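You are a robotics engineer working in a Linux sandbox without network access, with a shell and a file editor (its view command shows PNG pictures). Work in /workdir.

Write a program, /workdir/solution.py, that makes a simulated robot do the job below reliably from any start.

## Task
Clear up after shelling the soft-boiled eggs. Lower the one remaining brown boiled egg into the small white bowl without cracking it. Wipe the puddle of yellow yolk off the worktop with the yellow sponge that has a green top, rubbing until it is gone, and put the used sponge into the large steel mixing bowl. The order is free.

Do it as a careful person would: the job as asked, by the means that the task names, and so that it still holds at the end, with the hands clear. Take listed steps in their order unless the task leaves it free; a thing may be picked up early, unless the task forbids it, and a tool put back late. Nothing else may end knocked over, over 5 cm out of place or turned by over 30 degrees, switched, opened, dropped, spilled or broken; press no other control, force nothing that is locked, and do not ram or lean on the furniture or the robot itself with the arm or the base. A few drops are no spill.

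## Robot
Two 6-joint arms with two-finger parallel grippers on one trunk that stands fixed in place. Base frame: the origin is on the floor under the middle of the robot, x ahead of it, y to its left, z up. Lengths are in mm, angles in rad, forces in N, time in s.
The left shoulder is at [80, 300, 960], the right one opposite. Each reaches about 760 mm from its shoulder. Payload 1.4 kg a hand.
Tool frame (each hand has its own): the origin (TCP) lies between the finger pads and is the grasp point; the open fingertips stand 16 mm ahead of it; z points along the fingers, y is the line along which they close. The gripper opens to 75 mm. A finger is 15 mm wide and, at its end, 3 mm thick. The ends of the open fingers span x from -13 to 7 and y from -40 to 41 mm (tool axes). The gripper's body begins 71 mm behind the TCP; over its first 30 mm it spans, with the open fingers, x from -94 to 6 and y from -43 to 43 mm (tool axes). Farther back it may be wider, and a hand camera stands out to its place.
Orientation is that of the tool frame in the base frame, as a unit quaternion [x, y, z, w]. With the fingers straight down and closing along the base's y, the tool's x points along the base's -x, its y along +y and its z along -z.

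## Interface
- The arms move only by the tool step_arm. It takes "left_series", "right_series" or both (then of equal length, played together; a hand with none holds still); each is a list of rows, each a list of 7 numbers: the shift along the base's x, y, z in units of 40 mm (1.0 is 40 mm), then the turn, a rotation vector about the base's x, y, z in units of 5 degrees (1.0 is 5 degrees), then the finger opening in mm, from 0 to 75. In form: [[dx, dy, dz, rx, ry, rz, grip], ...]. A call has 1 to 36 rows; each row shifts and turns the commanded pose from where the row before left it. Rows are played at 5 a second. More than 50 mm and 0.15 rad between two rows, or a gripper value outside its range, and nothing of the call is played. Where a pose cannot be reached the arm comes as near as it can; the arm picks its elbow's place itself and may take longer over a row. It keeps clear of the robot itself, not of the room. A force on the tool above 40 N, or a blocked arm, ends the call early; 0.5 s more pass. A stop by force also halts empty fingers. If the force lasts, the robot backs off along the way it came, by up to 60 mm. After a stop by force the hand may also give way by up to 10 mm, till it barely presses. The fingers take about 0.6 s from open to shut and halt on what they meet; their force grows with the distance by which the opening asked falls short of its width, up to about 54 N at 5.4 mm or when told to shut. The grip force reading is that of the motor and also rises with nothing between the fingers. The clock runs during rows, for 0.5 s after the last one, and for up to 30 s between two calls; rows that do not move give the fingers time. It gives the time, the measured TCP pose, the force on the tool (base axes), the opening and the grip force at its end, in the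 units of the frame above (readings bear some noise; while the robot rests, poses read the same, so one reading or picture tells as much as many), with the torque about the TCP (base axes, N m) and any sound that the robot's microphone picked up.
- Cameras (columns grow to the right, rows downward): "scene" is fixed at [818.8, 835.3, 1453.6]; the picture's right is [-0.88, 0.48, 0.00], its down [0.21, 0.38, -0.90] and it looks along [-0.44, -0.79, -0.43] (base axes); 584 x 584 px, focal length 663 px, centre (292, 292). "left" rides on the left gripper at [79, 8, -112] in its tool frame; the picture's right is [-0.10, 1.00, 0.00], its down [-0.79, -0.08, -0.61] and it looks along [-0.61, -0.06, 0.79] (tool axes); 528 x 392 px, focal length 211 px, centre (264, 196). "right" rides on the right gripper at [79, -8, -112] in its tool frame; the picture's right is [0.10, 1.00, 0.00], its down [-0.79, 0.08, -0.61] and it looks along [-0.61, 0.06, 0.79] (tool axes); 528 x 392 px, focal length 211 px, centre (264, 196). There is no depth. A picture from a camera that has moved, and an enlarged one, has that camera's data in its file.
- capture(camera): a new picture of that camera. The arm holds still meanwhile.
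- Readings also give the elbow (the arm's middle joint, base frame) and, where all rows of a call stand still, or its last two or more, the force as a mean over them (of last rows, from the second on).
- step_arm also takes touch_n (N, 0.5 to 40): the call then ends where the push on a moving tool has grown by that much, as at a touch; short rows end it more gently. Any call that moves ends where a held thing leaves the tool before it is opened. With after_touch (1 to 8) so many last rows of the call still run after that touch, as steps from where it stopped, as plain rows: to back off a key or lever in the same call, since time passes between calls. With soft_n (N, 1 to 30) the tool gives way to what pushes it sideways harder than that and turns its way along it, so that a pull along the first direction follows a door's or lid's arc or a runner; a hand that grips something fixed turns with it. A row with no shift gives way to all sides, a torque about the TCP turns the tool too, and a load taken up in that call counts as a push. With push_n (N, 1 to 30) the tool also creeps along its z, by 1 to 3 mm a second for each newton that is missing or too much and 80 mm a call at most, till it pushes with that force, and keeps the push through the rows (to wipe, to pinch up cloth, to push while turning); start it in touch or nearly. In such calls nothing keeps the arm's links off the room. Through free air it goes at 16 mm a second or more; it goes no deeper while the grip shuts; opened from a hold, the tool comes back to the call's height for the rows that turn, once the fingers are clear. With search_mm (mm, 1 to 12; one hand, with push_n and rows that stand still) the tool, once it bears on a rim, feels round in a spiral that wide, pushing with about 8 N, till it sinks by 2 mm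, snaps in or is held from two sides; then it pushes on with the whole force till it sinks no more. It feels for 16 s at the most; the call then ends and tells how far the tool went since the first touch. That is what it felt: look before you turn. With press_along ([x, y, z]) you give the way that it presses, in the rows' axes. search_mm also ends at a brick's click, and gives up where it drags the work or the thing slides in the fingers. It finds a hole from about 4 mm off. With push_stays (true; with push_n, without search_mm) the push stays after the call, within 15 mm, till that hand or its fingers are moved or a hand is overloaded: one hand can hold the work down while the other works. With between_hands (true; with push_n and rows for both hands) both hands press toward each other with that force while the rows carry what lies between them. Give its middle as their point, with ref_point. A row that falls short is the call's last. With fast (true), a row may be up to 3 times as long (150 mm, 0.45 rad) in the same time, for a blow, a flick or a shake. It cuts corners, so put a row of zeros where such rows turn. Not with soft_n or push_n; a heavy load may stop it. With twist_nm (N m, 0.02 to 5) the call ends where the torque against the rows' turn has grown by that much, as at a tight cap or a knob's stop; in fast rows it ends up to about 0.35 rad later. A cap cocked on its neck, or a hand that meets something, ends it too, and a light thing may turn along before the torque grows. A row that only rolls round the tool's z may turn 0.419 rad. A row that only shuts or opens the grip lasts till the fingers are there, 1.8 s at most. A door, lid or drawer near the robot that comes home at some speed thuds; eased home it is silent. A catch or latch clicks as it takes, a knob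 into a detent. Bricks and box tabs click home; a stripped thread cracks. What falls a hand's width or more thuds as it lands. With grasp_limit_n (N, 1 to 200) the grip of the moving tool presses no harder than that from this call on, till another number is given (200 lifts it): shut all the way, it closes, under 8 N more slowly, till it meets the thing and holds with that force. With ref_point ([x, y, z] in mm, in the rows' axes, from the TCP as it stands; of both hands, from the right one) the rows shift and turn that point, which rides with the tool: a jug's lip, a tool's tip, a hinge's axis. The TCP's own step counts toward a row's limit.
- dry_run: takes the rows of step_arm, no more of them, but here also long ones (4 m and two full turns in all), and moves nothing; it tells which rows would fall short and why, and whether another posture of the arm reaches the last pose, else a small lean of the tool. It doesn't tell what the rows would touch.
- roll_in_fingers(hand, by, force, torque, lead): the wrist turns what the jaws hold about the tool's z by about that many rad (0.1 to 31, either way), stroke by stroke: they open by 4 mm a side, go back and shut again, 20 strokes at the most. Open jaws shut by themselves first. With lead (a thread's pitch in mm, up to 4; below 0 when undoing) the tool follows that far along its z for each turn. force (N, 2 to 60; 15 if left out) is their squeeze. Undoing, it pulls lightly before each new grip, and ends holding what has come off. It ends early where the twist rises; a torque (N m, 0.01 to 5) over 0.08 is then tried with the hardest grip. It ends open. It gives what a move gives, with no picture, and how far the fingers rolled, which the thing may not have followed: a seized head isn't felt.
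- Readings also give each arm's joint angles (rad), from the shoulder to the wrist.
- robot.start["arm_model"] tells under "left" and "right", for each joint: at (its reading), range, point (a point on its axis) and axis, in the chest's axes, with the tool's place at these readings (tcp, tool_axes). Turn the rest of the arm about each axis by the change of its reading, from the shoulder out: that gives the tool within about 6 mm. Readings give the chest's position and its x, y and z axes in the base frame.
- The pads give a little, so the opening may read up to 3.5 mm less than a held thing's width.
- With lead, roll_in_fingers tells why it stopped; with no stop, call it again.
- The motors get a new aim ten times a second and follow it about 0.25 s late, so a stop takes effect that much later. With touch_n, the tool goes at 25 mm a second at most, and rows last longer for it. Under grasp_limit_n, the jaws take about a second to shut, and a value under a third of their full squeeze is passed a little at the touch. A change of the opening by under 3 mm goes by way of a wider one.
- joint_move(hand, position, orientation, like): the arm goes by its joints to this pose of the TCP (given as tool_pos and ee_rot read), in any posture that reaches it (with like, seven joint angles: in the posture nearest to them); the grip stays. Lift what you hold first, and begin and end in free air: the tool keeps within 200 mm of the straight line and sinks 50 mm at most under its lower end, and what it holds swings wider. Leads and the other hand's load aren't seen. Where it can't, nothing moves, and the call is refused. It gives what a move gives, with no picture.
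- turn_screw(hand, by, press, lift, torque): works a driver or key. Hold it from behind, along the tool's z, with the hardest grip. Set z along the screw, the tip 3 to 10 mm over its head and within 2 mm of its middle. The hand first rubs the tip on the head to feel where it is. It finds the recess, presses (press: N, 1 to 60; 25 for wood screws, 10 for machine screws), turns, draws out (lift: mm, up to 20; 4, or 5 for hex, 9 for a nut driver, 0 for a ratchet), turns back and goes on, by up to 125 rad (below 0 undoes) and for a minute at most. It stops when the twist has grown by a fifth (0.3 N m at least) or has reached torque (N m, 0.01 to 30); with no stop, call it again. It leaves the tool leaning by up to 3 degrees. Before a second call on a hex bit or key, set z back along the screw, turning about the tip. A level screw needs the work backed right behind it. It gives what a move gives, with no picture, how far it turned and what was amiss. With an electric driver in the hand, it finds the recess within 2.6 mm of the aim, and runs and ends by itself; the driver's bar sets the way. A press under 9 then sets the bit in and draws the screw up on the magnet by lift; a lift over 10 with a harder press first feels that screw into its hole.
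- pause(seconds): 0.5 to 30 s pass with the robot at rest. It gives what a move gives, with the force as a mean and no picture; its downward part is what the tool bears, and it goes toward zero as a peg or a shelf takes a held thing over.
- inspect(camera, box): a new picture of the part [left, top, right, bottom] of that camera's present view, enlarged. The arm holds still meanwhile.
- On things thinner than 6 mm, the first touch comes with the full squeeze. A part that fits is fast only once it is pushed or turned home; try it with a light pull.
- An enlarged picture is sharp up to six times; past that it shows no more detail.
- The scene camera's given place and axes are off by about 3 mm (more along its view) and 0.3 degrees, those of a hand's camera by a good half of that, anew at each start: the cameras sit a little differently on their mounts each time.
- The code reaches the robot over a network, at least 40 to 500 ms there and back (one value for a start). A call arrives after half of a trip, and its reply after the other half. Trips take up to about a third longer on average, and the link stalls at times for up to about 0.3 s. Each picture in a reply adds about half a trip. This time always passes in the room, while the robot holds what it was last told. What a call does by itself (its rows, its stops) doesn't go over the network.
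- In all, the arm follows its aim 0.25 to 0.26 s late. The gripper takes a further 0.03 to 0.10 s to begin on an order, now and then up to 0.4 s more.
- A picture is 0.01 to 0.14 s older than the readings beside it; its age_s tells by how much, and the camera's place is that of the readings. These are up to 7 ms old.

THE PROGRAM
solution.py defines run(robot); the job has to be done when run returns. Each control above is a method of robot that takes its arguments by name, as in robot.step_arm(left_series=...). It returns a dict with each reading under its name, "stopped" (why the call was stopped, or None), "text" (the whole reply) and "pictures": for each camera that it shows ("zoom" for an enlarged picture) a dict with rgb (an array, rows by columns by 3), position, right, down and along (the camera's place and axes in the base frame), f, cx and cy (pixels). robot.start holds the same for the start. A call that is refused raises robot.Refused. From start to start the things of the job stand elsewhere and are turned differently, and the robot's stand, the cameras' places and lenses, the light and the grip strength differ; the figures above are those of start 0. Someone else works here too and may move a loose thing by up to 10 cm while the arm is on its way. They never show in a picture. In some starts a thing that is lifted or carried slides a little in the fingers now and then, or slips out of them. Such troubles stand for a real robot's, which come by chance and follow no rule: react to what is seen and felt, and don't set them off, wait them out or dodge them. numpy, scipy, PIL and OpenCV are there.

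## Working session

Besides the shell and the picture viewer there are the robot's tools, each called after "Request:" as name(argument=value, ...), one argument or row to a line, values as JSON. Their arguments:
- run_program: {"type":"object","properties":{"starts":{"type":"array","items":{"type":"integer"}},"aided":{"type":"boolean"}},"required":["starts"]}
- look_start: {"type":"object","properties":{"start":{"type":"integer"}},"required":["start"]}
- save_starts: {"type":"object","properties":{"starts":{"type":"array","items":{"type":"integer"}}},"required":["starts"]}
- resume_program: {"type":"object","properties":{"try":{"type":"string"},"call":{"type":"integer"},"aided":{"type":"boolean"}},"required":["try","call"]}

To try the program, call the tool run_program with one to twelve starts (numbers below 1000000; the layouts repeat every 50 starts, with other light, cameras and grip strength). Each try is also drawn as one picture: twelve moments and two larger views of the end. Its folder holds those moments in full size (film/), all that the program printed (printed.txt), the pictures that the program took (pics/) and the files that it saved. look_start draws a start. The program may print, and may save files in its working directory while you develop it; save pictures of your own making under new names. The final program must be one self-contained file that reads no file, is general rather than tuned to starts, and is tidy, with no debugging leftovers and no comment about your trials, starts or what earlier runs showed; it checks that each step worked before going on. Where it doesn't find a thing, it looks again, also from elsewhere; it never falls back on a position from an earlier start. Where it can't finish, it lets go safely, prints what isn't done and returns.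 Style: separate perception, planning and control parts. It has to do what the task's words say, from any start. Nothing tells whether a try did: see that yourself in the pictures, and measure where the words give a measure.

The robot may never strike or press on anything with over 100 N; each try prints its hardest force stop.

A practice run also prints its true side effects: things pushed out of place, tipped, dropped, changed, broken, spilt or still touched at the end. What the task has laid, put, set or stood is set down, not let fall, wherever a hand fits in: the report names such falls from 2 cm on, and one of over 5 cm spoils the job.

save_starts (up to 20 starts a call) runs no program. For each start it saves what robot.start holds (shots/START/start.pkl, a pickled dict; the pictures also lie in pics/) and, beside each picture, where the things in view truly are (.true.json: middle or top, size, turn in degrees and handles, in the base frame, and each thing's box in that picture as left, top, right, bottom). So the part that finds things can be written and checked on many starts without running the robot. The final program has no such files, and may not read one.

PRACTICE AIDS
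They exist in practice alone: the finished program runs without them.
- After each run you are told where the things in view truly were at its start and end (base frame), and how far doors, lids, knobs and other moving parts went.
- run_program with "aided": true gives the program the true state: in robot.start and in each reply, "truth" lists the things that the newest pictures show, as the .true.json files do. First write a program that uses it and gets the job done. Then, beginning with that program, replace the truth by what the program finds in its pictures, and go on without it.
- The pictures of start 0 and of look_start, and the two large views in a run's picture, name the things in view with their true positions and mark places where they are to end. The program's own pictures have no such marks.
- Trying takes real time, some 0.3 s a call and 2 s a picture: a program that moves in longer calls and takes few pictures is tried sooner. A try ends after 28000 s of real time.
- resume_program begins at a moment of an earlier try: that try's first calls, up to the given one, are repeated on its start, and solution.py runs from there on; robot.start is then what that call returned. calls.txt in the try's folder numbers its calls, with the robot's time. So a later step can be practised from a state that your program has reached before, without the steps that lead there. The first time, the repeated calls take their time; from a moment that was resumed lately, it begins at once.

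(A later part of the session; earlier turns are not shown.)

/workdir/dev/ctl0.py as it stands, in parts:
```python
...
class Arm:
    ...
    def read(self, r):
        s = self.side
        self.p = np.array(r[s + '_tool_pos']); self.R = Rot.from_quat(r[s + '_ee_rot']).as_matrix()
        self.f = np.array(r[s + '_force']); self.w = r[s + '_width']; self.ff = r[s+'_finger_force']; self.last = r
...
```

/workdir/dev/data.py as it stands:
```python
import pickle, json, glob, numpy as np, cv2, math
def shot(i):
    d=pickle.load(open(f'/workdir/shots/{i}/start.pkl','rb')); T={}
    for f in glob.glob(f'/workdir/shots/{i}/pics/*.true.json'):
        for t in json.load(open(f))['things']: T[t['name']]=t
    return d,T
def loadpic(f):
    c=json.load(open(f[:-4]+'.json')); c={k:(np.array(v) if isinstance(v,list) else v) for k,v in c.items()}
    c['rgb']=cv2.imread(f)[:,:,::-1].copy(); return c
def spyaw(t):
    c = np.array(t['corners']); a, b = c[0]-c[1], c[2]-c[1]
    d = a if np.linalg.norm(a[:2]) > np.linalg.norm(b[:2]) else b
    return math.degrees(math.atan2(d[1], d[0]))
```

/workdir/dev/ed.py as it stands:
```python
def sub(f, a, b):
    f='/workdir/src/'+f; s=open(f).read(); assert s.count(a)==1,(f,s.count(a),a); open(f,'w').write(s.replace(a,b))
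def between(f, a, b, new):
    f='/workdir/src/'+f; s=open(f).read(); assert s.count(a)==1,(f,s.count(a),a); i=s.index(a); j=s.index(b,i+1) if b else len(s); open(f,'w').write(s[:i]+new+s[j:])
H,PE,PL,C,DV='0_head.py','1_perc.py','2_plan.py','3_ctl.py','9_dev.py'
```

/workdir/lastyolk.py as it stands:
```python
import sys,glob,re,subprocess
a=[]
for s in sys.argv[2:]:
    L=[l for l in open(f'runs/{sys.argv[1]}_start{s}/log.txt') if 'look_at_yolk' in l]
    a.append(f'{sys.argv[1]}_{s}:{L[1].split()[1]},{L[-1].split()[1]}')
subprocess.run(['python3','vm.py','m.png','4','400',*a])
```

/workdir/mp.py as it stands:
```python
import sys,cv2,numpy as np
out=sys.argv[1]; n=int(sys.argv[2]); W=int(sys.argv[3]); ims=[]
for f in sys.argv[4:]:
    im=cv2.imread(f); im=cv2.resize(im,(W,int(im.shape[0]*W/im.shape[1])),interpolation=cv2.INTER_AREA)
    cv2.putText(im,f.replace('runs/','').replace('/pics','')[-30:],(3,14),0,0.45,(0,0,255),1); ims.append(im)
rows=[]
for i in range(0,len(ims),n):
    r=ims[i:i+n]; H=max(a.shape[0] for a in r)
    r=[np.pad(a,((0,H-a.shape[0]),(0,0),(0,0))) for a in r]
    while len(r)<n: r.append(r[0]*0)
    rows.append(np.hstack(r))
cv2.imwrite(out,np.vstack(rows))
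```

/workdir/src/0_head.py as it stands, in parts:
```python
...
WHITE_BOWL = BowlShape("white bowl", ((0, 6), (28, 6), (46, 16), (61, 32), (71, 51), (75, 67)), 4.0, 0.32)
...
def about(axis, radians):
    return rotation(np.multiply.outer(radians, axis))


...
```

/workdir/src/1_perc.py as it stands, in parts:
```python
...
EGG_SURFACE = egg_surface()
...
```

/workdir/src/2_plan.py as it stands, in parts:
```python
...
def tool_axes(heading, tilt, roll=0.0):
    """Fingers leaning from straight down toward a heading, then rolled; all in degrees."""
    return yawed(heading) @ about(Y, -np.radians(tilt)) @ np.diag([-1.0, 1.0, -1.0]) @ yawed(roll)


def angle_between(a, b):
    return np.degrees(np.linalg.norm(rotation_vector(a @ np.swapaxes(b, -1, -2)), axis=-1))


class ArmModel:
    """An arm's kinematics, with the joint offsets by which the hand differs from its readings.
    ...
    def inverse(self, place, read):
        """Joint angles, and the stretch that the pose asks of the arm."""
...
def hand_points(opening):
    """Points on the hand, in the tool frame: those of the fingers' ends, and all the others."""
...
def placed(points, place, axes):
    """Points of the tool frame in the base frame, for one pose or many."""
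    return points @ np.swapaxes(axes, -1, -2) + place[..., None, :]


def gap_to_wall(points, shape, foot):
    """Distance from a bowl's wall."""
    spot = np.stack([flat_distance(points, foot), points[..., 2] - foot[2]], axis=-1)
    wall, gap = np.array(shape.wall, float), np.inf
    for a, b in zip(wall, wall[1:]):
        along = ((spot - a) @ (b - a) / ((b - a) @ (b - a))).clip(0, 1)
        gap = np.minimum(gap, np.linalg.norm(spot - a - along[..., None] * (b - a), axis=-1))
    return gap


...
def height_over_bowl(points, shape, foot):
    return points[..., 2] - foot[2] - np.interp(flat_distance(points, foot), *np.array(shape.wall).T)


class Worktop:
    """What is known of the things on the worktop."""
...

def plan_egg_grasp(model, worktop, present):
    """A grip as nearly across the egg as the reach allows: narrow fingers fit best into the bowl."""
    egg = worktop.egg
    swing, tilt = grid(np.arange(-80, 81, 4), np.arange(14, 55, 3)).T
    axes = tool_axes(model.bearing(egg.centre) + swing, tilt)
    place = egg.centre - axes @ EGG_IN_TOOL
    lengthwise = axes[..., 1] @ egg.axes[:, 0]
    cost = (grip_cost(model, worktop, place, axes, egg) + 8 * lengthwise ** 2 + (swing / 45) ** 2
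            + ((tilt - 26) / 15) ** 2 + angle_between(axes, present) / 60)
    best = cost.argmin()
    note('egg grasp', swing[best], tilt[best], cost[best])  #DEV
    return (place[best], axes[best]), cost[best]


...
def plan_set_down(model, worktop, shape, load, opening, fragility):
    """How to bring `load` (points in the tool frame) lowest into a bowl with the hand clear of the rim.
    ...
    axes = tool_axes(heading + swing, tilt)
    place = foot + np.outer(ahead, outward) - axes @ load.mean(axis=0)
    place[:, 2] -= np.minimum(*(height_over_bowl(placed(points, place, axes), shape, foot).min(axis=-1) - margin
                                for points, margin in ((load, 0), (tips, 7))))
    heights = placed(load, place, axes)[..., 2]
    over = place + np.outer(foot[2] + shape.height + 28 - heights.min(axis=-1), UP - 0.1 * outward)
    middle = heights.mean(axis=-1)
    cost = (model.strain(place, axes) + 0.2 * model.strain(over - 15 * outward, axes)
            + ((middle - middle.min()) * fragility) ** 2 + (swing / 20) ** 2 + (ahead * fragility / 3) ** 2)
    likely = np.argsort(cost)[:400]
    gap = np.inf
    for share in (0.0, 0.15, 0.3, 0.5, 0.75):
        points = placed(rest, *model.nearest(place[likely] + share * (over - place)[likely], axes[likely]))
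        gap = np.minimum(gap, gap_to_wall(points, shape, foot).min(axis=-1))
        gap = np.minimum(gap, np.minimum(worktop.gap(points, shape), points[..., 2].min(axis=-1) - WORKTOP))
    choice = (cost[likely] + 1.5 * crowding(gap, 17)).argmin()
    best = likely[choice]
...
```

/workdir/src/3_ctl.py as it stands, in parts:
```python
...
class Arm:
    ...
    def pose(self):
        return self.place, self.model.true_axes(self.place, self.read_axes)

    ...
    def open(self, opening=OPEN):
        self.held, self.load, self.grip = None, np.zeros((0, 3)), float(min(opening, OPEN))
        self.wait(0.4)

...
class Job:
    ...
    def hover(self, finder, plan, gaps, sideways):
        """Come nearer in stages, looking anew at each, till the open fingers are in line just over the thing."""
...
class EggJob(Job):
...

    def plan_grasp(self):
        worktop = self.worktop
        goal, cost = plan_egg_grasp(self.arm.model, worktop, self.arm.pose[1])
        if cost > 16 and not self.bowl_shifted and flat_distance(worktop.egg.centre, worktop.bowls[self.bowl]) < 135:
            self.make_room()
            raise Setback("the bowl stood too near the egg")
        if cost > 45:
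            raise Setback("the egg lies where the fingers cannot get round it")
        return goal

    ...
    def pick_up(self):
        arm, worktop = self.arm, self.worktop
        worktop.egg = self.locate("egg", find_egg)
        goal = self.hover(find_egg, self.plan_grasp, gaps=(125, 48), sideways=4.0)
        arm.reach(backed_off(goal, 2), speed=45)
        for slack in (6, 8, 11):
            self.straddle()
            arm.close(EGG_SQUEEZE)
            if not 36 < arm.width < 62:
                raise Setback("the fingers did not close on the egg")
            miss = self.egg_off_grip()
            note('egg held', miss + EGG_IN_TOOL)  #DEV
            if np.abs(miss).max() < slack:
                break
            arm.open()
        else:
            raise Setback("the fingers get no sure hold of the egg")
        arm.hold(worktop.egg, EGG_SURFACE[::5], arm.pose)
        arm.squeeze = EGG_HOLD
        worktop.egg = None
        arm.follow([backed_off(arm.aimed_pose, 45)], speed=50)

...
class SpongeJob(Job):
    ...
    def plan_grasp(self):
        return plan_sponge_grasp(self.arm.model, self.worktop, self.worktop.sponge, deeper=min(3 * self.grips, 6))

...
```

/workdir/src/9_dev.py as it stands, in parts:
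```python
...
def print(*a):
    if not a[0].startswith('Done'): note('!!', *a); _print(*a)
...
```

```bash
cd /workdir; cat dev/load.py; grep 'view [0-9] ' runs/039_start406/log.txt | tail -3;  cat > /tmp/t.py <<'E'
exec(open('dev/load.py').read())
import numpy as np
np.set_printoptions(linewidth=200,precision=1,suppress=True)
import pickle
st=pickle.load(open('shots/6/start.pkl','rb'))
j=np.array(st['arm_model']['left']['point'])+st['chest position']; base=np.array([*j[0,:2],j[1,2]]); print(base)
m=ArmModel(base)
foot=np.array([688.5,299.5,893.1]); shape=WHITE_BOWL
for held,opening in (((-4,0,6),57),((-1,0,6.5),53)):
  load=EGG_SURFACE[::5]@about(Y,np.radians(-38)).T+held
  tips,rest=hand_points(opening)
  for tilt in range(36,58,2):
    row=[]
    for ahead in (-8,0,8,16):
        axes=tool_axes(0,tilt)
        place=foot+X*ahead-axes@load.mean(axis=0)
        place[2]-=min(height_over_bowl(placed(p,place,axes),shape,foot).min()-mg for p,mg in ((load,0),(tips,7)))
        g=gap_to_wall(placed(rest,place,axes),shape,foot)
        row.append(f"a{ahead}: str {m.inverse(place,axes)[1]:.0f} gap {g.min():.1f} {rest[g.argmin()].astype(int)}")
    print(tilt,' | '.join(row))
E
python3 /tmp/t.py
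```

```text
import sys,pickle,json,glob
sys.path.insert(0,'/workdir/dev')
def note(*a): pass
exec(''.join(open(f'/workdir/src/{n}').read() for n in ('0_head.py','1_perc.py','2_plan.py')))
np.set_printoptions(precision=1,suppress=True,linewidth=200)
from data import *
def model_of(st,side):
    j=np.array(st["arm_model"][side]["point"])+st["chest position"]
    return ArmModel(np.array([*j[0,:2],j[1,2]]))
  view 7 go_over_bowl offsets [ 0.7 -3.1 -0.2 -0.6]
  view 8 sight_bowl offsets [ 0.6 -3.  -0.2 -0.6]
  view 9 look_round offsets [-0.5  2.3 -2.6 -1.9]
[ 59.9 300.1 960. ]
36 a-8: str 524 gap 7.8 [  6  49 -44] | a0: str 531 gap 12.7 [  6  54 -57] | a8: str 539 gap 15.0 [  6  54 -57] | a16: str 546 gap 17.8 [  6  54 -57]
38 a-8: str 515 gap 6.7 [  6  49 -44] | a0: str 523 gap 11.0 [  6  54 -57] | a8: str 530 gap 13.3 [  6  54 -57] | a16: str 538 gap 16.3 [  6  54 -57]
40 a-8: str 507 gap 5.6 [  6  49 -44] | a0: str 514 gap 9.3 [  6  54 -57] | a8: str 522 gap 11.6 [  6  54 -57] | a16: str 529 gap 14.8 [  6  54 -57]
42 a-8: str 498 gap 4.6 [  6  49 -44] | a0: str 506 gap 7.5 [  6  54 -57] | a8: str 513 gap 9.8 [  6  54 -57] | a16: str 521 gap 13.2 [  6  54 -57]
44 a-8: str 490 gap 3.5 [  6  49 -44] | a0: str 497 gap 5.7 [  6  54 -57] | a8: str 505 gap 8.0 [  6  54 -57] | a16: str 512 gap 11.7 [  6  54 -57]
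46 a-8: str 481 gap 2.5 [  6  49 -44] | a0: str 489 gap 3.9 [  6 -54 -57] | a8: str 496 gap 6.2 [  6  54 -57] | a16: str 504 gap 10.3 [  6  54 -57]
48 a-8: str 473 gap 1.5 [  6  49 -44] | a0: str 480 gap 2.6 [  6 -54 -57] | a8: str 488 gap 4.5 [  6  54 -57] | a16: str 495 gap 9.1 [  6  54 -57]
50 a-8: str 465 gap 0.5 [  6  49 -44] | a0: str 472 gap 2.2 [  6 -54 -57] | a8: str 480 gap 3.2 [  6  54 -57] | a16: str 487 gap 8.0 [  6  54 -57]
52 a-8: str 457 gap 0.5 [  6 -49 -44] | a0: str 464 gap 3.3 [  6 -54 -57] | a8: str 472 gap 2.0 [  6  54 -57] | a16: str 479 gap 6.0 [  6  54 -69]
54 a-8: str 449 gap 1.4 [  6 -49 -44] | a0: str 456 gap 4.1 [  6  49 -44] | a8: str 464 gap 0.9 [  6  54 -57] | a16: str 471 gap 3.5 [  6  54 -69]
56 a-8: str 441 gap 1.8 [  6  28 -57] | a0: str 449 gap 1.8 [  6  28 -69] | a8: str 456 gap 0.2 [  6 -54 -57] | a16: str 464 gap 1.1 [  6 -54 -69]
36 a-8: str 527 gap 11.2 [  6  47 -44] | a0: str 534 gap 15.9 [  6  52 -57] | a8: str 541 gap 18.5 [  6  52 -57] | a16: str 549 gap 21.3 [  6  52 -57]
38 a-8: str 518 gap 10.0 [  6  47 -44] | a0: str 525 gap 14.2 [  6  52 -57] | a8: str 533 gap 16.9 [  6  52 -57] | a16: str 540 gap 19.9 [  6  52 -57]
40 a-8: str 509 gap 8.9 [  6  47 -44] | a0: str 517 gap 12.4 [  6  52 -57] | a8: str 524 gap 15.2 [  6  52 -57] | a16: str 532 gap 18.3 [  6  52 -57]
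42 a-8: str 501 gap 7.8 [  6  47 -44] | a0: str 508 gap 10.6 [  6  52 -57] | a8: str 516 gap 13.4 [  6  52 -57] | a16: str 523 gap 16.8 [  6  52 -57]
44 a-8: str 492 gap 6.7 [  6  47 -44] | a0: str 500 gap 8.7 [  6  52 -57] | a8: str 507 gap 11.6 [  6  52 -57] | a16: str 515 gap 15.2 [  6  52 -57]
46 a-8: str 484 gap 5.6 [  6  47 -44] | a0: str 491 gap 6.8 [  6  52 -57] | a8: str 499 gap 9.8 [  6  52 -57] | a16: str 506 gap 13.7 [  6  52 -57]
48 a-8: str 475 gap 4.6 [  6  47 -44] | a0: str 483 gap 4.9 [  6  52 -57] | a8: str 490 gap 8.1 [  6  52 -57] | a16: str 498 gap 12.3 [  6  52 -57]
50 a-8: str 467 gap 3.6 [  6  47 -44] | a0: str 475 gap 3.0 [  6  52 -57] | a8: str 482 gap 6.5 [  6  52 -57] | a16: str 490 gap 11.1 [  6  52 -57]
52 a-8: str 459 gap 2.5 [  6  47 -44] | a0: str 466 gap 1.2 [  6 -52 -57] | a8: str 474 gap 5.1 [  6  52 -57] | a16: str 482 gap 9.4 [  6  52 -69]
54 a-8: str 451 gap 1.5 [  6  47 -44] | a0: str 458 gap 1.6 [  6 -52 -57] | a8: str 466 gap 3.9 [  6  52 -57] | a16: str 474 gap 6.9 [  6  52 -69]
56 a-8: str 443 gap 0.5 [  6  47 -44] | a0: str 451 gap 2.8 [  6 -52 -57] | a8: str 458 gap 2.7 [  6  52 -57] | a16: str 466 gap 4.4 [  6  52 -69]
```

```bash
cd /workdir; python3 - <<'E'
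import glob,re,numpy as np
num=lambda s:np.array([float(x) for x in re.findall(r'-?\d+\.?\d*',s)])
n=0
for f in sorted(glob.glob('runs/*/log.txt')):
    n+=1
    for l in open(f):
        if l.startswith('MOVED cereal'):
            v=num(l); d=np.linalg.norm(v[:2]-v[3:5])
            if d>20: print(f[5:-8],v[:2],v[3:5],round(d),'dist',round(np.hypot(v[3]-60,v[4]-300)))
print(n)
E
grep -n 'egg grasp\|!!\|MOVED\|make_room' runs/039_start427/log.txt | head -30 | cut -c1-200
```

```text
017_start24 [551. 319.] [588. 272.] 60 dist 529
027_start24 [551. 319.] [591. 282.] 54 dist 531
029_start74 [551. 319.] [602. 299.] 55 dist 542
039_start427 [382. 296.] [444. 255.] 74 dist 387
120
4:MOVED cereal bowl [382.0, 296.0, 934.0] [444.0, 255.0, 934.0]
15:egg grasp 80.00 29.00 9.54
20:egg grasp -48.00 14.00 6.17
25:egg grasp 80.00 29.00 11.00
30:egg grasp -52.00 14.00 6.24
35:egg grasp 80.00 29.00 11.12
40:egg grasp -48.00 14.00 6.40
45:egg grasp 80.00 29.00 10.87
50:egg grasp -48.00 14.00 6.31
55:egg grasp 80.00 29.00 11.07
60:egg grasp -48.00 14.00 6.26
65:egg grasp 80.00 29.00 11.11
70:egg grasp -48.00 14.00 6.47
71:!! Setback: the egg does not keep still
79:egg grasp 80.00 29.00 9.45
84:egg grasp -48.00 14.00 6.61
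89:egg grasp 80.00 29.00 10.64
94:egg grasp -48.00 14.00 6.47
99:egg grasp 80.00 29.00 11.20
104:egg grasp -48.00 14.00 6.46
109:egg grasp 80.00 29.00 10.60
114:egg grasp -48.00 14.00 6.37
119:egg grasp 80.00 29.00 10.74
124:egg grasp -48.00 14.00 6.24
129:egg grasp 80.00 29.00 10.90
134:egg grasp -48.00 14.00 6.41
135:!! Setback: the egg does not keep still
143:egg grasp 80.00 29.00 9.56
148:egg grasp -48.00 14.00 6.25
153:egg grasp 80.00 29.00 11.03
```

```bash
cd /workdir; python3 lastyolk.py 039 421 427; grep -n 'smears\|look_at_yolk' runs/039_start421/log.txt | cut -c1-80; cat vm.py
```

```text
110:  view 15 look_at_yolk offsets [ 0.8  1.8 -0.9  2. ]
111:  view 16 look_at_yolk offsets [ 0.8  1.8 -0.9  2. ]
113:  view 17 look_at_yolk offsets [ 0.9  1.8 -0.8  2.1]
114:  view 18 look_at_yolk offsets [ 0.9  1.8 -0.8  2.1]
115:smears 2766 seen 1.00
133:  view 19 look_at_yolk offsets [ 0.9  1.8 -0.8  2.2]
134:  view 20 look_at_yolk offsets [ 0.9  1.8 -0.8  2.2]
135:smears 1394 seen 1.00
153:  view 21 look_at_yolk offsets [ 1.   1.8 -0.8  2.3]
154:  view 22 look_at_yolk offsets [ 1.   1.8 -0.8  2.3]
155:smears 63 seen 1.00
174:  view 23 look_at_yolk offsets [ 1.   1.8 -0.8  2.3]
175:  view 24 look_at_yolk offsets [ 1.   1.8 -0.8  2.3]
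176:smears 58 seen 1.00
191:  view 25 look_at_yolk offsets [ 1.   1.8 -0.7  2.3]
192:  view 26 look_at_yolk offsets [ 1.   1.8 -0.7  2.3]
193:smears 64 seen 1.00
214:  view 27 look_at_yolk offsets [ 1.1  1.8 -0.7  2.4]
215:  view 28 look_at_yolk offsets [ 1.1  1.8 -0.7  2.4]
216:smears 61 seen 1.00
237:  view 29 look_at_yolk offsets [ 1.1  1.7 -0.7  2.4]
238:  view 30 look_at_yolk offsets [ 1.1  1.7 -0.7  2.4]
239:smears 36 seen 1.00
258:  view 31 look_at_yolk offsets [ 1.1  1.8 -0.7  2.4]
259:  view 32 look_at_yolk offsets [ 1.1  1.8 -0.7  2.4]
260:smears 0 seen 1.00
import sys,cv2,pickle,numpy as np
# vm.py OUT ncols width run:idx,idx ...
out=sys.argv[1]; n=int(sys.argv[2]); W=int(sys.argv[3]); ims=[]
import glob
for a in sys.argv[4:]:
    r,ids=a.split(':'); r=r.split('_'); d=f'runs/{r[0]}_start{r[1]}'
    for i in ids.split(','):
        v=pickle.load(open(f'{d}/view{int(i):02d}.pkl','rb')); im=v['rgb'][...,::-1].copy()
        im=cv2.resize(im,(W,int(im.shape[0]*W/im.shape[1])),interpolation=cv2.INTER_AREA)
        cv2.putText(im,f"{r[0]}_{r[1]} {i} {v['tag']}",(3,14),0,0.45,(0,0,255),1); ims.append(im)
rows=[]
for i in range(0,len(ims),n):
    r=ims[i:i+n]; H=max(a.shape[0] for a in r)
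    r=[np.pad(a,((0,H-a.shape[0]),(0,0),(0,0))) for a in r]
    while len(r)<n: r.append(r[0]*0)
    rows.append(np.hstack(r))
cv2.imwrite(out,np.vstack(rows))
```

```bash
cd /workdir; python3 vm.py m.png 4 380 039_421:18,20,22,24,26,28,30,32; sed -n 155,216p runs/039_start421/log.txt | grep -v view | cut -c1-150; grep mismatch runs/039_start421/log.txt; grep '^yolk' runs/039_start421/log.txt
```

```text
smears 63 seen 1.00
267 r travel<rub 15 [373.5  82.3 973.4] h43 t29 lag [-1  3 -2] F8 w40.3 6.1 | [372  88 960] y44 979.0 tool [ 4  5 13] 
269 r reach<rub 9 [372.2  86.4 930.8] h43 t29 lag [ 0  2 -7] F2 w40.3 5.9 | [371  92 918] y44 936.0 tool [ 4  5 13] 
271 r shift<touch_down 5 [373.1  87.9 924.6] h43 t30 lag [ -3  -2 -13] F7 w40.6 7.6 | [372  93 916] y43 932.0 tool [2 4 9] 
272 r shift<touch_down 1 [373.3  88.4 923.6] h43 t30 lag [ -4  -3 -14] F7 w40.6 7.5 | [372  93 916] y43 932.0 tool [2 4 8] 
273 r shift<touch_down 1 [373.3  88.4 923.2] h43 t31 lag [ -4  -3 -16] F8 w40.6 7.4 | [372  93 916] y43 932.0 tool [2 4 7] 
281 r rub<wipe 35 [372.1  83.5 958.1] h43 t29 lag [ 1  2 -3] F7 w40.3 5.9 | [371  90 944] y44 963.0 tool [ 4  5 14] 
285 r rub<wipe 15 [444.4  -5.2 921.5] h43 t30 lag [ -1  -2 -16] F8 w40.6 7.5 | [442  -1 916] y43 933.0 tool [2 5 5] 
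292 r rub<wipe 32 [442.4  -9.1 957.3] h43 t29 lag [ 1  2 -2] F0 w40.3 6.1 | [441  -3 944] y43 963.0 tool [ 4  5 13] 
296 r rub<wipe 15 [368.9  93.8 923.4] h43 t30 lag [ -2  -3 -18] F7 w40.6 7.5 | [367  99 916] y43 932.0 tool [2 5 8] 
304 r rub<wipe 35 [366.1  90.6 958.7] h43 t29 lag [ 1  1 -4] F13 w40.3 5.9 | [364  97 945] y43 964.0 tool [ 4  6 13] 
308 r rub<wipe 16 [450.1 -11.6 921.9] h43 t30 lag [ -2  -2 -17] F8 w40.6 8.1 | [448  -8 916] y43 933.0 tool [2 4 6] 
315 r rub<wipe 33 [447.  -14.5 956. ] h43 t29 lag [ 2  1 -1] F5 w40.3 6.1 | [446 -10 943] y43 962.0 tool [ 4  4 13] 
319 r rub<wipe 15 [378.9  81.8 923.3] h43 t30 lag [ -1  -2 -18] F8 w40.6 7.2 | [377  87 916] y43 932.0 tool [2 5 7] 
326 r rub<wipe 34 [377.4  76.9 957.9] h43 t29 lag [ 1  3 -3] F5 w40.3 6.0 | [375  84 944] y43 963.0 tool [ 4  7 14] 
330 r rub<wipe 14 [436.6  -1.7 921.9] h43 t30 lag [  1   0 -17] F5 w40.6 7.5 | [434   3 916] y43 933.0 tool [2 5 6] 
337 r rub<wipe 31 [434.4  -3.8 958.2] h43 t29 lag [ 3  2 -3] F6 w40.3 6.4 | [434   2 946] y44 965.0 tool [ 3  5 12] 
341 r travel<stand_by 13 [ 397.5 -153.   976.6] h43 t28 lag [1 0 0] F4 w40.3 5.9 | [ 397 -149  964] y43 983.0 tool [ 4  3 12] 
renewed aim [ 0.6 -0.3 -0.1]
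smears 58 seen 1.00
347 r travel<rub 17 [376.8  92.3 973.8] h43 t29 lag [-1  2 -2] F7 w40.3 5.7 | [376  99 960] y44 979.0 tool [ 3  5 14] 
350 r reach<rub 9 [376.1  95.1 927.8] h43 t29 lag [-1  0 -5] F3 w40.4 6.9 | [375 100 917] y43 933.0 tool [ 3  4 11] 
352 r shift<touch_down 4 [376.8  95.4 924.8] h43 t30 lag [ -3  -2 -11] F7 w40.6 7.0 | [375 101 916] y44 932.0 tool [2 5 9] 
353 r shift<touch_down 2 [376.5  95.5 924.1] h43 t30 lag [ -4  -3 -13] F8 w40.6 7.7 | [375 101 916] y44 932.0 tool [2 5 8] 
361 r rub<wipe 37 [376.3  93.1 954.9] h43 t29 lag [-1  1  1] F3 w40.3 6.3 | [374 100 941] y44 960.0 tool [ 4  7 14] 
362 r rub<wipe 37 [375.4  92.7 955.9] h43 t29 lag [0 1 0] F7 w40.3 6.0 | [374 100 942] y44 961.0 tool [ 3  6 14] 
365 r rub<wipe 15 [451.   -5.6 922.1] h43 t30 lag [ -2  -2 -16] F9 w40.6 7.2 | [449  -1 916] y43 932.0 tool [2 5 6] 
373 r rub<wipe 33 [448.4  -7.3 956.3] h43 t29 lag [0 0 0] F7 w40.3 6.4 | [448  -2 944] y43 963.0 tool [ 3  4 12] 
377 r rub<wipe 15 [384.2  89.6 923.5] h43 t30 lag [ -3  -2 -17] F6 w40.6 7.8 | [383  94 916] y43 932.0 tool [2 4 8] 
385 r rub<wipe 36 [380.2  86.2 959.6] h43 t29 lag [ 1  2 -3] F12 w40.3 6.3 | [380  92 946] y43 965.0 tool [ 3  4 14] 
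388 r rub<wipe 14 [445.7  -0.1 922. ] h43 t30 lag [ -2  -2 -16] F7 w40.6 7.2 | [444   5 916] y43 932.0 tool [1 5 6] 
396 r rub<wipe 33 [441.9  -3.4 955.1] h43 t29 lag [1 2 1] F5 w40.3 5.6 | [442   2 943] y43 962.0 tool [ 2  4 12] 
400 r travel<stand_by 14 [ 400.7 -151.9  975.8] h43 t28 lag [-2 -1  1] F5 w40.3 6.1 | [ 401 -148  964] y43 983.0 tool [ 3  3 12] 
renewed aim [-1.9 -1.5  1.3]
smears 64 seen 1.00
406 r travel<rub 17 [381.1  97.3 973. ] h43 t29 lag [ 1  2 -2] F8 w40.3 5.8 | [381 104 959] y43 978.0 tool [ 3  5 14] 
408 r reach<rub 8 [382.9 102.4 930.3] h43 t29 lag [-1 -1 -7] F4 w40.3 6.4 | [382 108 918] y43 936.0 tool [ 3  5 12] 
410 r shift<touch_down 5 [383.7 103.2 924.8] h43 t30 lag [ -3  -4 -13] F7 w40.6 7.3 | [383 109 916] y43 932.0 tool [1 5 9] 
411 r shift<touch_down 1 [383.8 103.2 923.9] h43 t31 lag [ -4  -5 -14] F8 w40.6 7.1 | [383 109 916] y43 932.0 tool [1 5 9] 
419 r rub<wipe 39 [380.5  98.1 939.9] h43 t29 lag [ 1  1 16] F5 w40.3 5.9 | [380 105 926] y43 945.0 tool [ 3  5 14] 
420 r rub<wipe 39 [380.8  98.2 957.6] h43 t29 lag [ 1  1 -2] F4 w40.3 5.8 | [380 105 944] y43 963.0 tool [ 3  6 14] 
424 r rub<wipe 16 [457.2  -5.3 921. ] h43 t30 lag [ -3  -3 -15] F8 w40.6 8.1 | [455   0 916] y42 933.0 tool [1 5 5] 
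432 r rub<wipe 33 [454.6  -8.8 955.8] h43 t29 lag [0 1 0] F2 w40.3 5.6 | [454  -2 943] y43 962.0 tool [ 2  5 13] 
436 r rub<wipe 15 [388.5  95.9 923. ] h43 t30 lag [ -1  -2 -17] F7 w40.6 7.6 | [387 101 916] y43 932.0 tool [1 5 7] 
444 r rub<wipe 39 [386.2  91.4 943.8] h43 t29 lag [ 1  2 12] F10 w40.3 5.7 | [385  98 931] y43 949.0 tool [ 3  6 13] 
445 r rub<wipe 39 [387.3  92.  959.2] h43 t29 lag [ 0  1 -3] F2 w40.3 5.5 | [386  99 946] y43 965.0 tool [ 3  6 13] 
449 r rub<wipe 15 [450.6   0.  922.1] h43 t30 lag [ -2  -2 -16] F5 w40.6 7.0 | [449   5 916] y43 932.0 tool [1 5 6] 
456 r rub<wipe 33 [447.9  -2.1 959.2] h43 t29 lag [ 1  0 -3] F5 w40.3 6.2 | [447   4 946] y43 965.0 tool [ 3  5 13] 
460 r rub<wipe 16 [376.6 108.5 923.2] h43 t30 lag [  0  -3 -17] F9 w40.6 7.6 | [375 114 916] y44 932.0 tool [1 5 8] 
468 r rub<wipe 39 [375.7 105.9 939.9] h43 t29 lag [ 0 -1 16] F8 w40.3 6.5 | [376 112 926] y43 945.0 tool [ 3  4 14] 
470 r rub<wipe 39 [375.8 103.6 958.3] h43 t29 lag [ 0  2 -2] F13 w40.3 6.3 | [375 111 945] y43 964.0 tool [ 3  6 14] 
474 r rub<wipe 17 [460.8 -12.  921.9] h43 t30 lag [ -1  -2 -16] F8 w40.6 7.7 | [459  -6 916] y42 932.0 tool [1 6 6] 
482 r rub<wipe 33 [457.  -13.6 958.5] h43 t29 lag [ 3  0 -3] F6 w40.3 6.1 | [457  -8 946] y43 965.0 tool [ 3  4 13] 
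485 r travel<stand_by 15 [ 398.3 -153.9  974.9] h43 t28 lag [0 0 1] F8 w40.3 6.0 | [ 399 -149  963] y43 982.0 tool [ 2  3 12] 
renewed aim [-0.  -0.1  1.7]
smears 61 seen 1.00
mismatch [399.7  25.5 900. ] [0.4 8.4 0. ]
yolk [396.7  18.4 900. ] [399.3  17.1 900. ]
```

View /workdir/m.png

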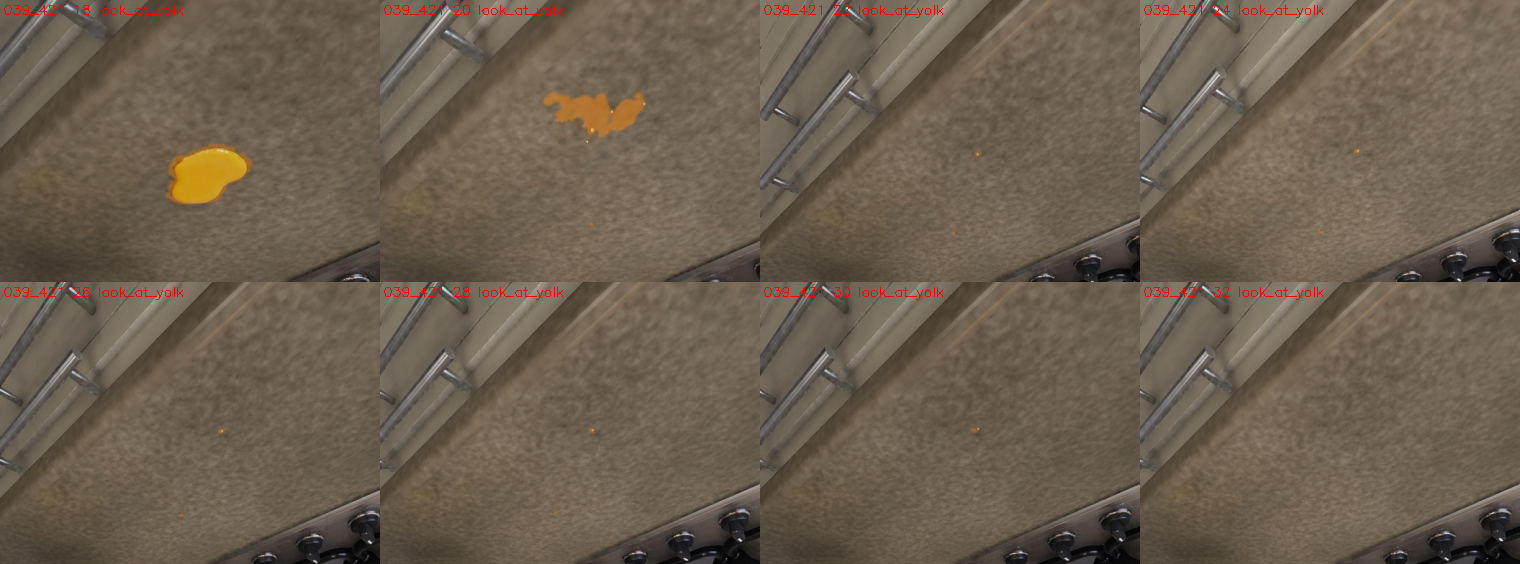

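```bash
cd /workdir; for f in runs/03[4-9]*/log.txt; do echo "$(grep -h '^smears' $f | awk '{print $4}' | sort | head -1) $f"; done | sort | awk 'NF==2' | head -8; grep -l make_room runs/*/log.txt; f=$(grep -l make_room runs/*/log.txt | tail -1); grep -n 'make_room\|MOVED cereal\|egg grasp\|set down' $f | cut -c1-170; python3 mp.py m.png 3 500 shots/2/pics/*scene.png shots/6/pics/*scene.png shots/27/pics/*scene.png
```

```text
0.74 runs/039_start427/log.txt
0.96 runs/035_start169/log.txt
0.98 runs/036_start223/log.txt
0.99 runs/036_start227/log.txt
1.00 runs/034_start124/log.txt
1.00 runs/034_start24/log.txt
1.00 runs/034_start50/log.txt
1.00 runs/034_start51/log.txt
runs/027_start24/log.txt
runs/029_start74/log.txt
16:egg grasp 68.00 44.00 17.41
18:MOVED cereal bowl [551.0, 319.0, 934.0] [602.0, 299.0, 934.0]
28:set down 0.00 32.00 ahead 0.00 middle 928.89 925.50 gap 22.97 cost 2.88
29:25 l wait<open<make_room 2 [ 600.4  298.  1033.2] h-0 t41 lag [ 0  1 -3] F3 w0.0 39.8 | [560 187 920] y-70  tool [ 105 -111   59] 
30:27 l make_room<plan_grasp 6 [ 587.7  299.4 1016.5] h-0 t33 lag [ 1  2 -4] F14 w0.0 40.5 | [560 187 920] y-70  tool [  75 -113   66] 
31:31 l reach<make_room 13 [596.5 301.9 926.2] h0 t32 lag [1 2 0] F4 w0.0 39.8 | [560 187 920] y-70  tool [  34 -115  -14] 
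34:MOVED cereal bowl [602.0, 299.0, 934.0] [606.0, 304.0, 934.0]
35:37 l shift<make_room 9 [608.9 333.1 925.4] h-1 t34 lag [ -3  11 -14] F8 w0.0 40.4 | [560 187 920] y-70  tool [  43 -147  -19] 
36:38 l shift<make_room 3 [609.8 332.4 925.6] h-1 t34 lag [ -2   4 -14] F9 w0.0 40.0 | [560 187 920] y-70  tool [  44 -146  -20] 
37:41 l shift<make_room 9 [600.1 334.4 998.2] h-0 t33 lag [ 0  2 -4] F13 w0.0 39.6 | [560 187 920] y-70  tool [  76 -147   45] 
38:44 l wait<open<make_room 2 [600.2 333.7 999.4] h-0 t33 lag [ 0  3 -6] F1 w75.0 0.2 | [560 187 920] y-70  tool [  77 -146   46] 
50:egg grasp 64.00 35.00 8.67
55:egg grasp 64.00 32.00 7.60
59:egg grasp 64.00 32.00 7.81
63:egg grasp 64.00 32.00 7.65
87:set down 0.00 30.00 ahead 4.00 middle 927.84 927.41 gap 15.74 cost 1.31
322:set down 0.00 32.00 ahead -12.00 middle 920.29 916.97 gap 15.80 cost 0.61
```

View /workdir/m.png

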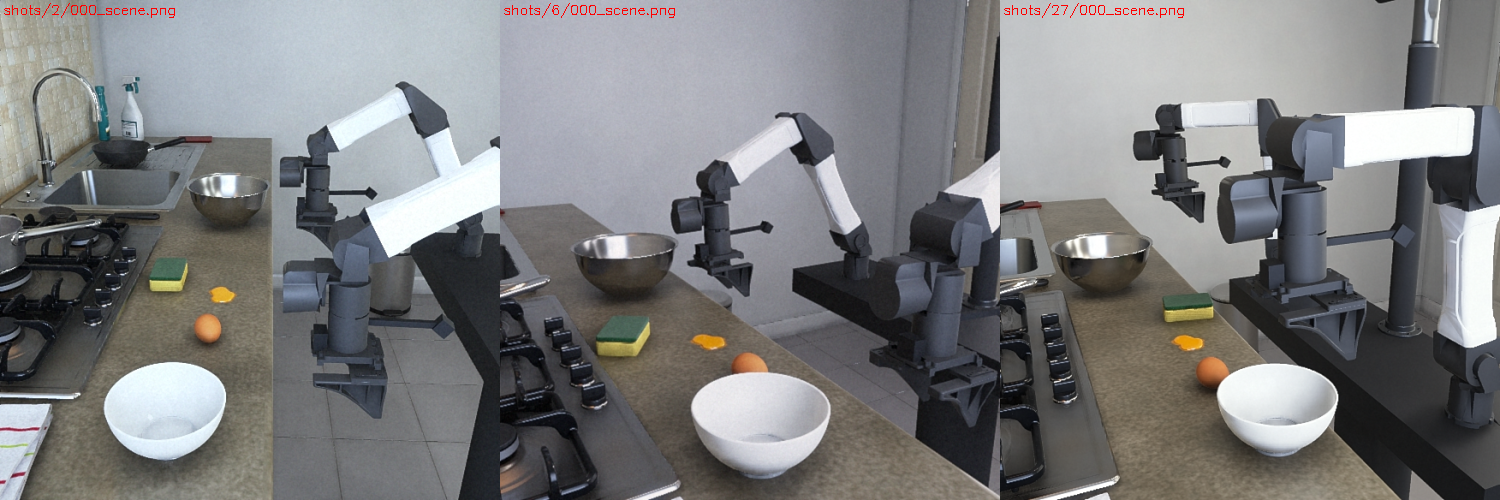

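```bash
cd /workdir; cat > /tmp/e.py <<'E'
exec(open('dev/ed.py').read())
sub(PL,'''    """Distance from a bowl's wall."""''','''    """Distance from a bowl's wall; less outside it, where a point may be part of a finger that pierces it."""''')
sub(PL,'''(b - a), axis=-1))
    return gap
''','''(b - a), axis=-1))
    return gap - 12 * (height_over_bowl(points, shape, foot) < 0)
''')
sub(PL,'(ahead * fragility / 3) ** 2)','(ahead * fragility / 5) ** 2)')
sub(PL,'''def plan_egg_grasp(model, worktop, present):
    """A grip as nearly across the egg as the reach allows: narrow fingers fit best into the bowl."""''','''def plan_egg_grasp(model, worktop, present, inertia):
    """A grip as nearly across the egg as the reach allows, since narrow fingers fit best into the bowl; and its cost.

    `inertia` weighs each degree by which the hand has to turn from its `present` axes.
    """''')
sub(PL,'''            + ((tilt - 26) / 15) ** 2 + angle_between(axes, present) / 60)
    best = cost.argmin()''','''            + ((tilt - 26) / 15) ** 2)
    best = (cost + inertia * angle_between(axes, present)).argmin()''')
sub(C,'''    def plan_grasp(self):
        worktop = self.worktop
        goal, cost = plan_egg_grasp(self.arm.model, worktop, self.arm.pose[1])''','''    def plan_grasp(self, inertia):
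        worktop = self.worktop
        goal, cost = plan_egg_grasp(self.arm.model, worktop, self.arm.pose[1], inertia)''')
sub(C,'''        goal = self.hover(find_egg, self.plan_grasp, gaps=(125, 48), sideways=4.0)''','''        inertia = (1.5 ** count / 70 for count in itertools.count())  # so that the choice of grip settles
        goal = self.hover(find_egg, lambda: self.plan_grasp(next(inertia)), gaps=(125, 48), sideways=4.0)''')
E
python3 /tmp/e.py; cat > /tmp/t.py <<'E'
exec(open('dev/load.py').read())
out=[]
def note(*a): out.append(a)
m=ArmModel(np.array([60,300,960.])); w=Worktop()
for d in (420,520,570,610,637,660):
  row=[]
  for off in (-4,0,4):
    for held,opening in (((-6,0,4),58),((-1,0,6.5),53)):
      m.offsets=np.radians([0,off,0,0]); w.bowls[WHITE_BOWL]=np.array([60+d,300,900+2.5*off])
      load=EGG_SURFACE[::5]@about(Y,np.radians(-38)).T+held
      plan_set_down(m,w,WHITE_BOWL,load,opening,0.5); a=out[-1]
      row.append(f"s{a[1]:.0f} t{a[2]:.0f} a{a[4]:.0f} dz{a[6]-a[7]:.1f} g{a[9]:.1f}")
  print(d,' | '.join(row))
E
python3 /tmp/t.py
```

```text
420 s0 t14 a0 dz2.0 g21.3 | s0 t16 a0 dz2.3 g25.6 | s0 t12 a0 dz1.7 g22.0 | s0 t14 a0 dz2.0 g25.8 | s0 t10 a0 dz1.4 g21.9 | s0 t12 a0 dz1.7 g24.5
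520 s0 t26 a0 dz3.4 g16.0 | s0 t28 a-4 dz3.6 g18.0 | s0 t24 a0 dz3.2 g16.9 | s0 t26 a-4 dz3.4 g19.1 | s0 t24 a0 dz3.2 g16.9 | s0 t24 a0 dz3.2 g22.1
570 s0 t38 a12 dz4.7 g12.5 | s0 t38 a4 dz4.7 g15.4 | s0 t34 a4 dz4.4 g12.7 | s0 t36 a0 dz4.5 g15.9 | s0 t32 a4 dz4.1 g14.2 | s0 t34 a0 dz4.4 g17.0
610 s0 t48 a16 dz5.1 g8.1 | s0 t48 a16 dz5.1 g12.3 | s0 t44 a16 dz4.9 g10.2 | s0 t46 a16 dz5.0 g13.7 | s0 t42 a16 dz4.9 g11.4 | s0 t42 a8 dz4.9 g13.4
637 s0 t52 a12 dz5.1 g3.3 | s0 t54 a20 dz5.1 g8.4 | s0 t50 a16 dz5.2 g5.8 | s0 t52 a20 dz5.1 g10.7 | s0 t48 a16 dz5.1 g8.1 | s0 t48 a16 dz5.1 g12.3
660 s0 t58 a20 dz6.8 g1.2 | s0 t58 a12 dz5.0 g2.1 | s0 t54 a12 dz5.1 g2.3 | s0 t54 a12 dz5.1 g6.2 | s0 t52 a12 dz5.1 g3.3 | s0 t52 a12 dz5.1 g7.6
```

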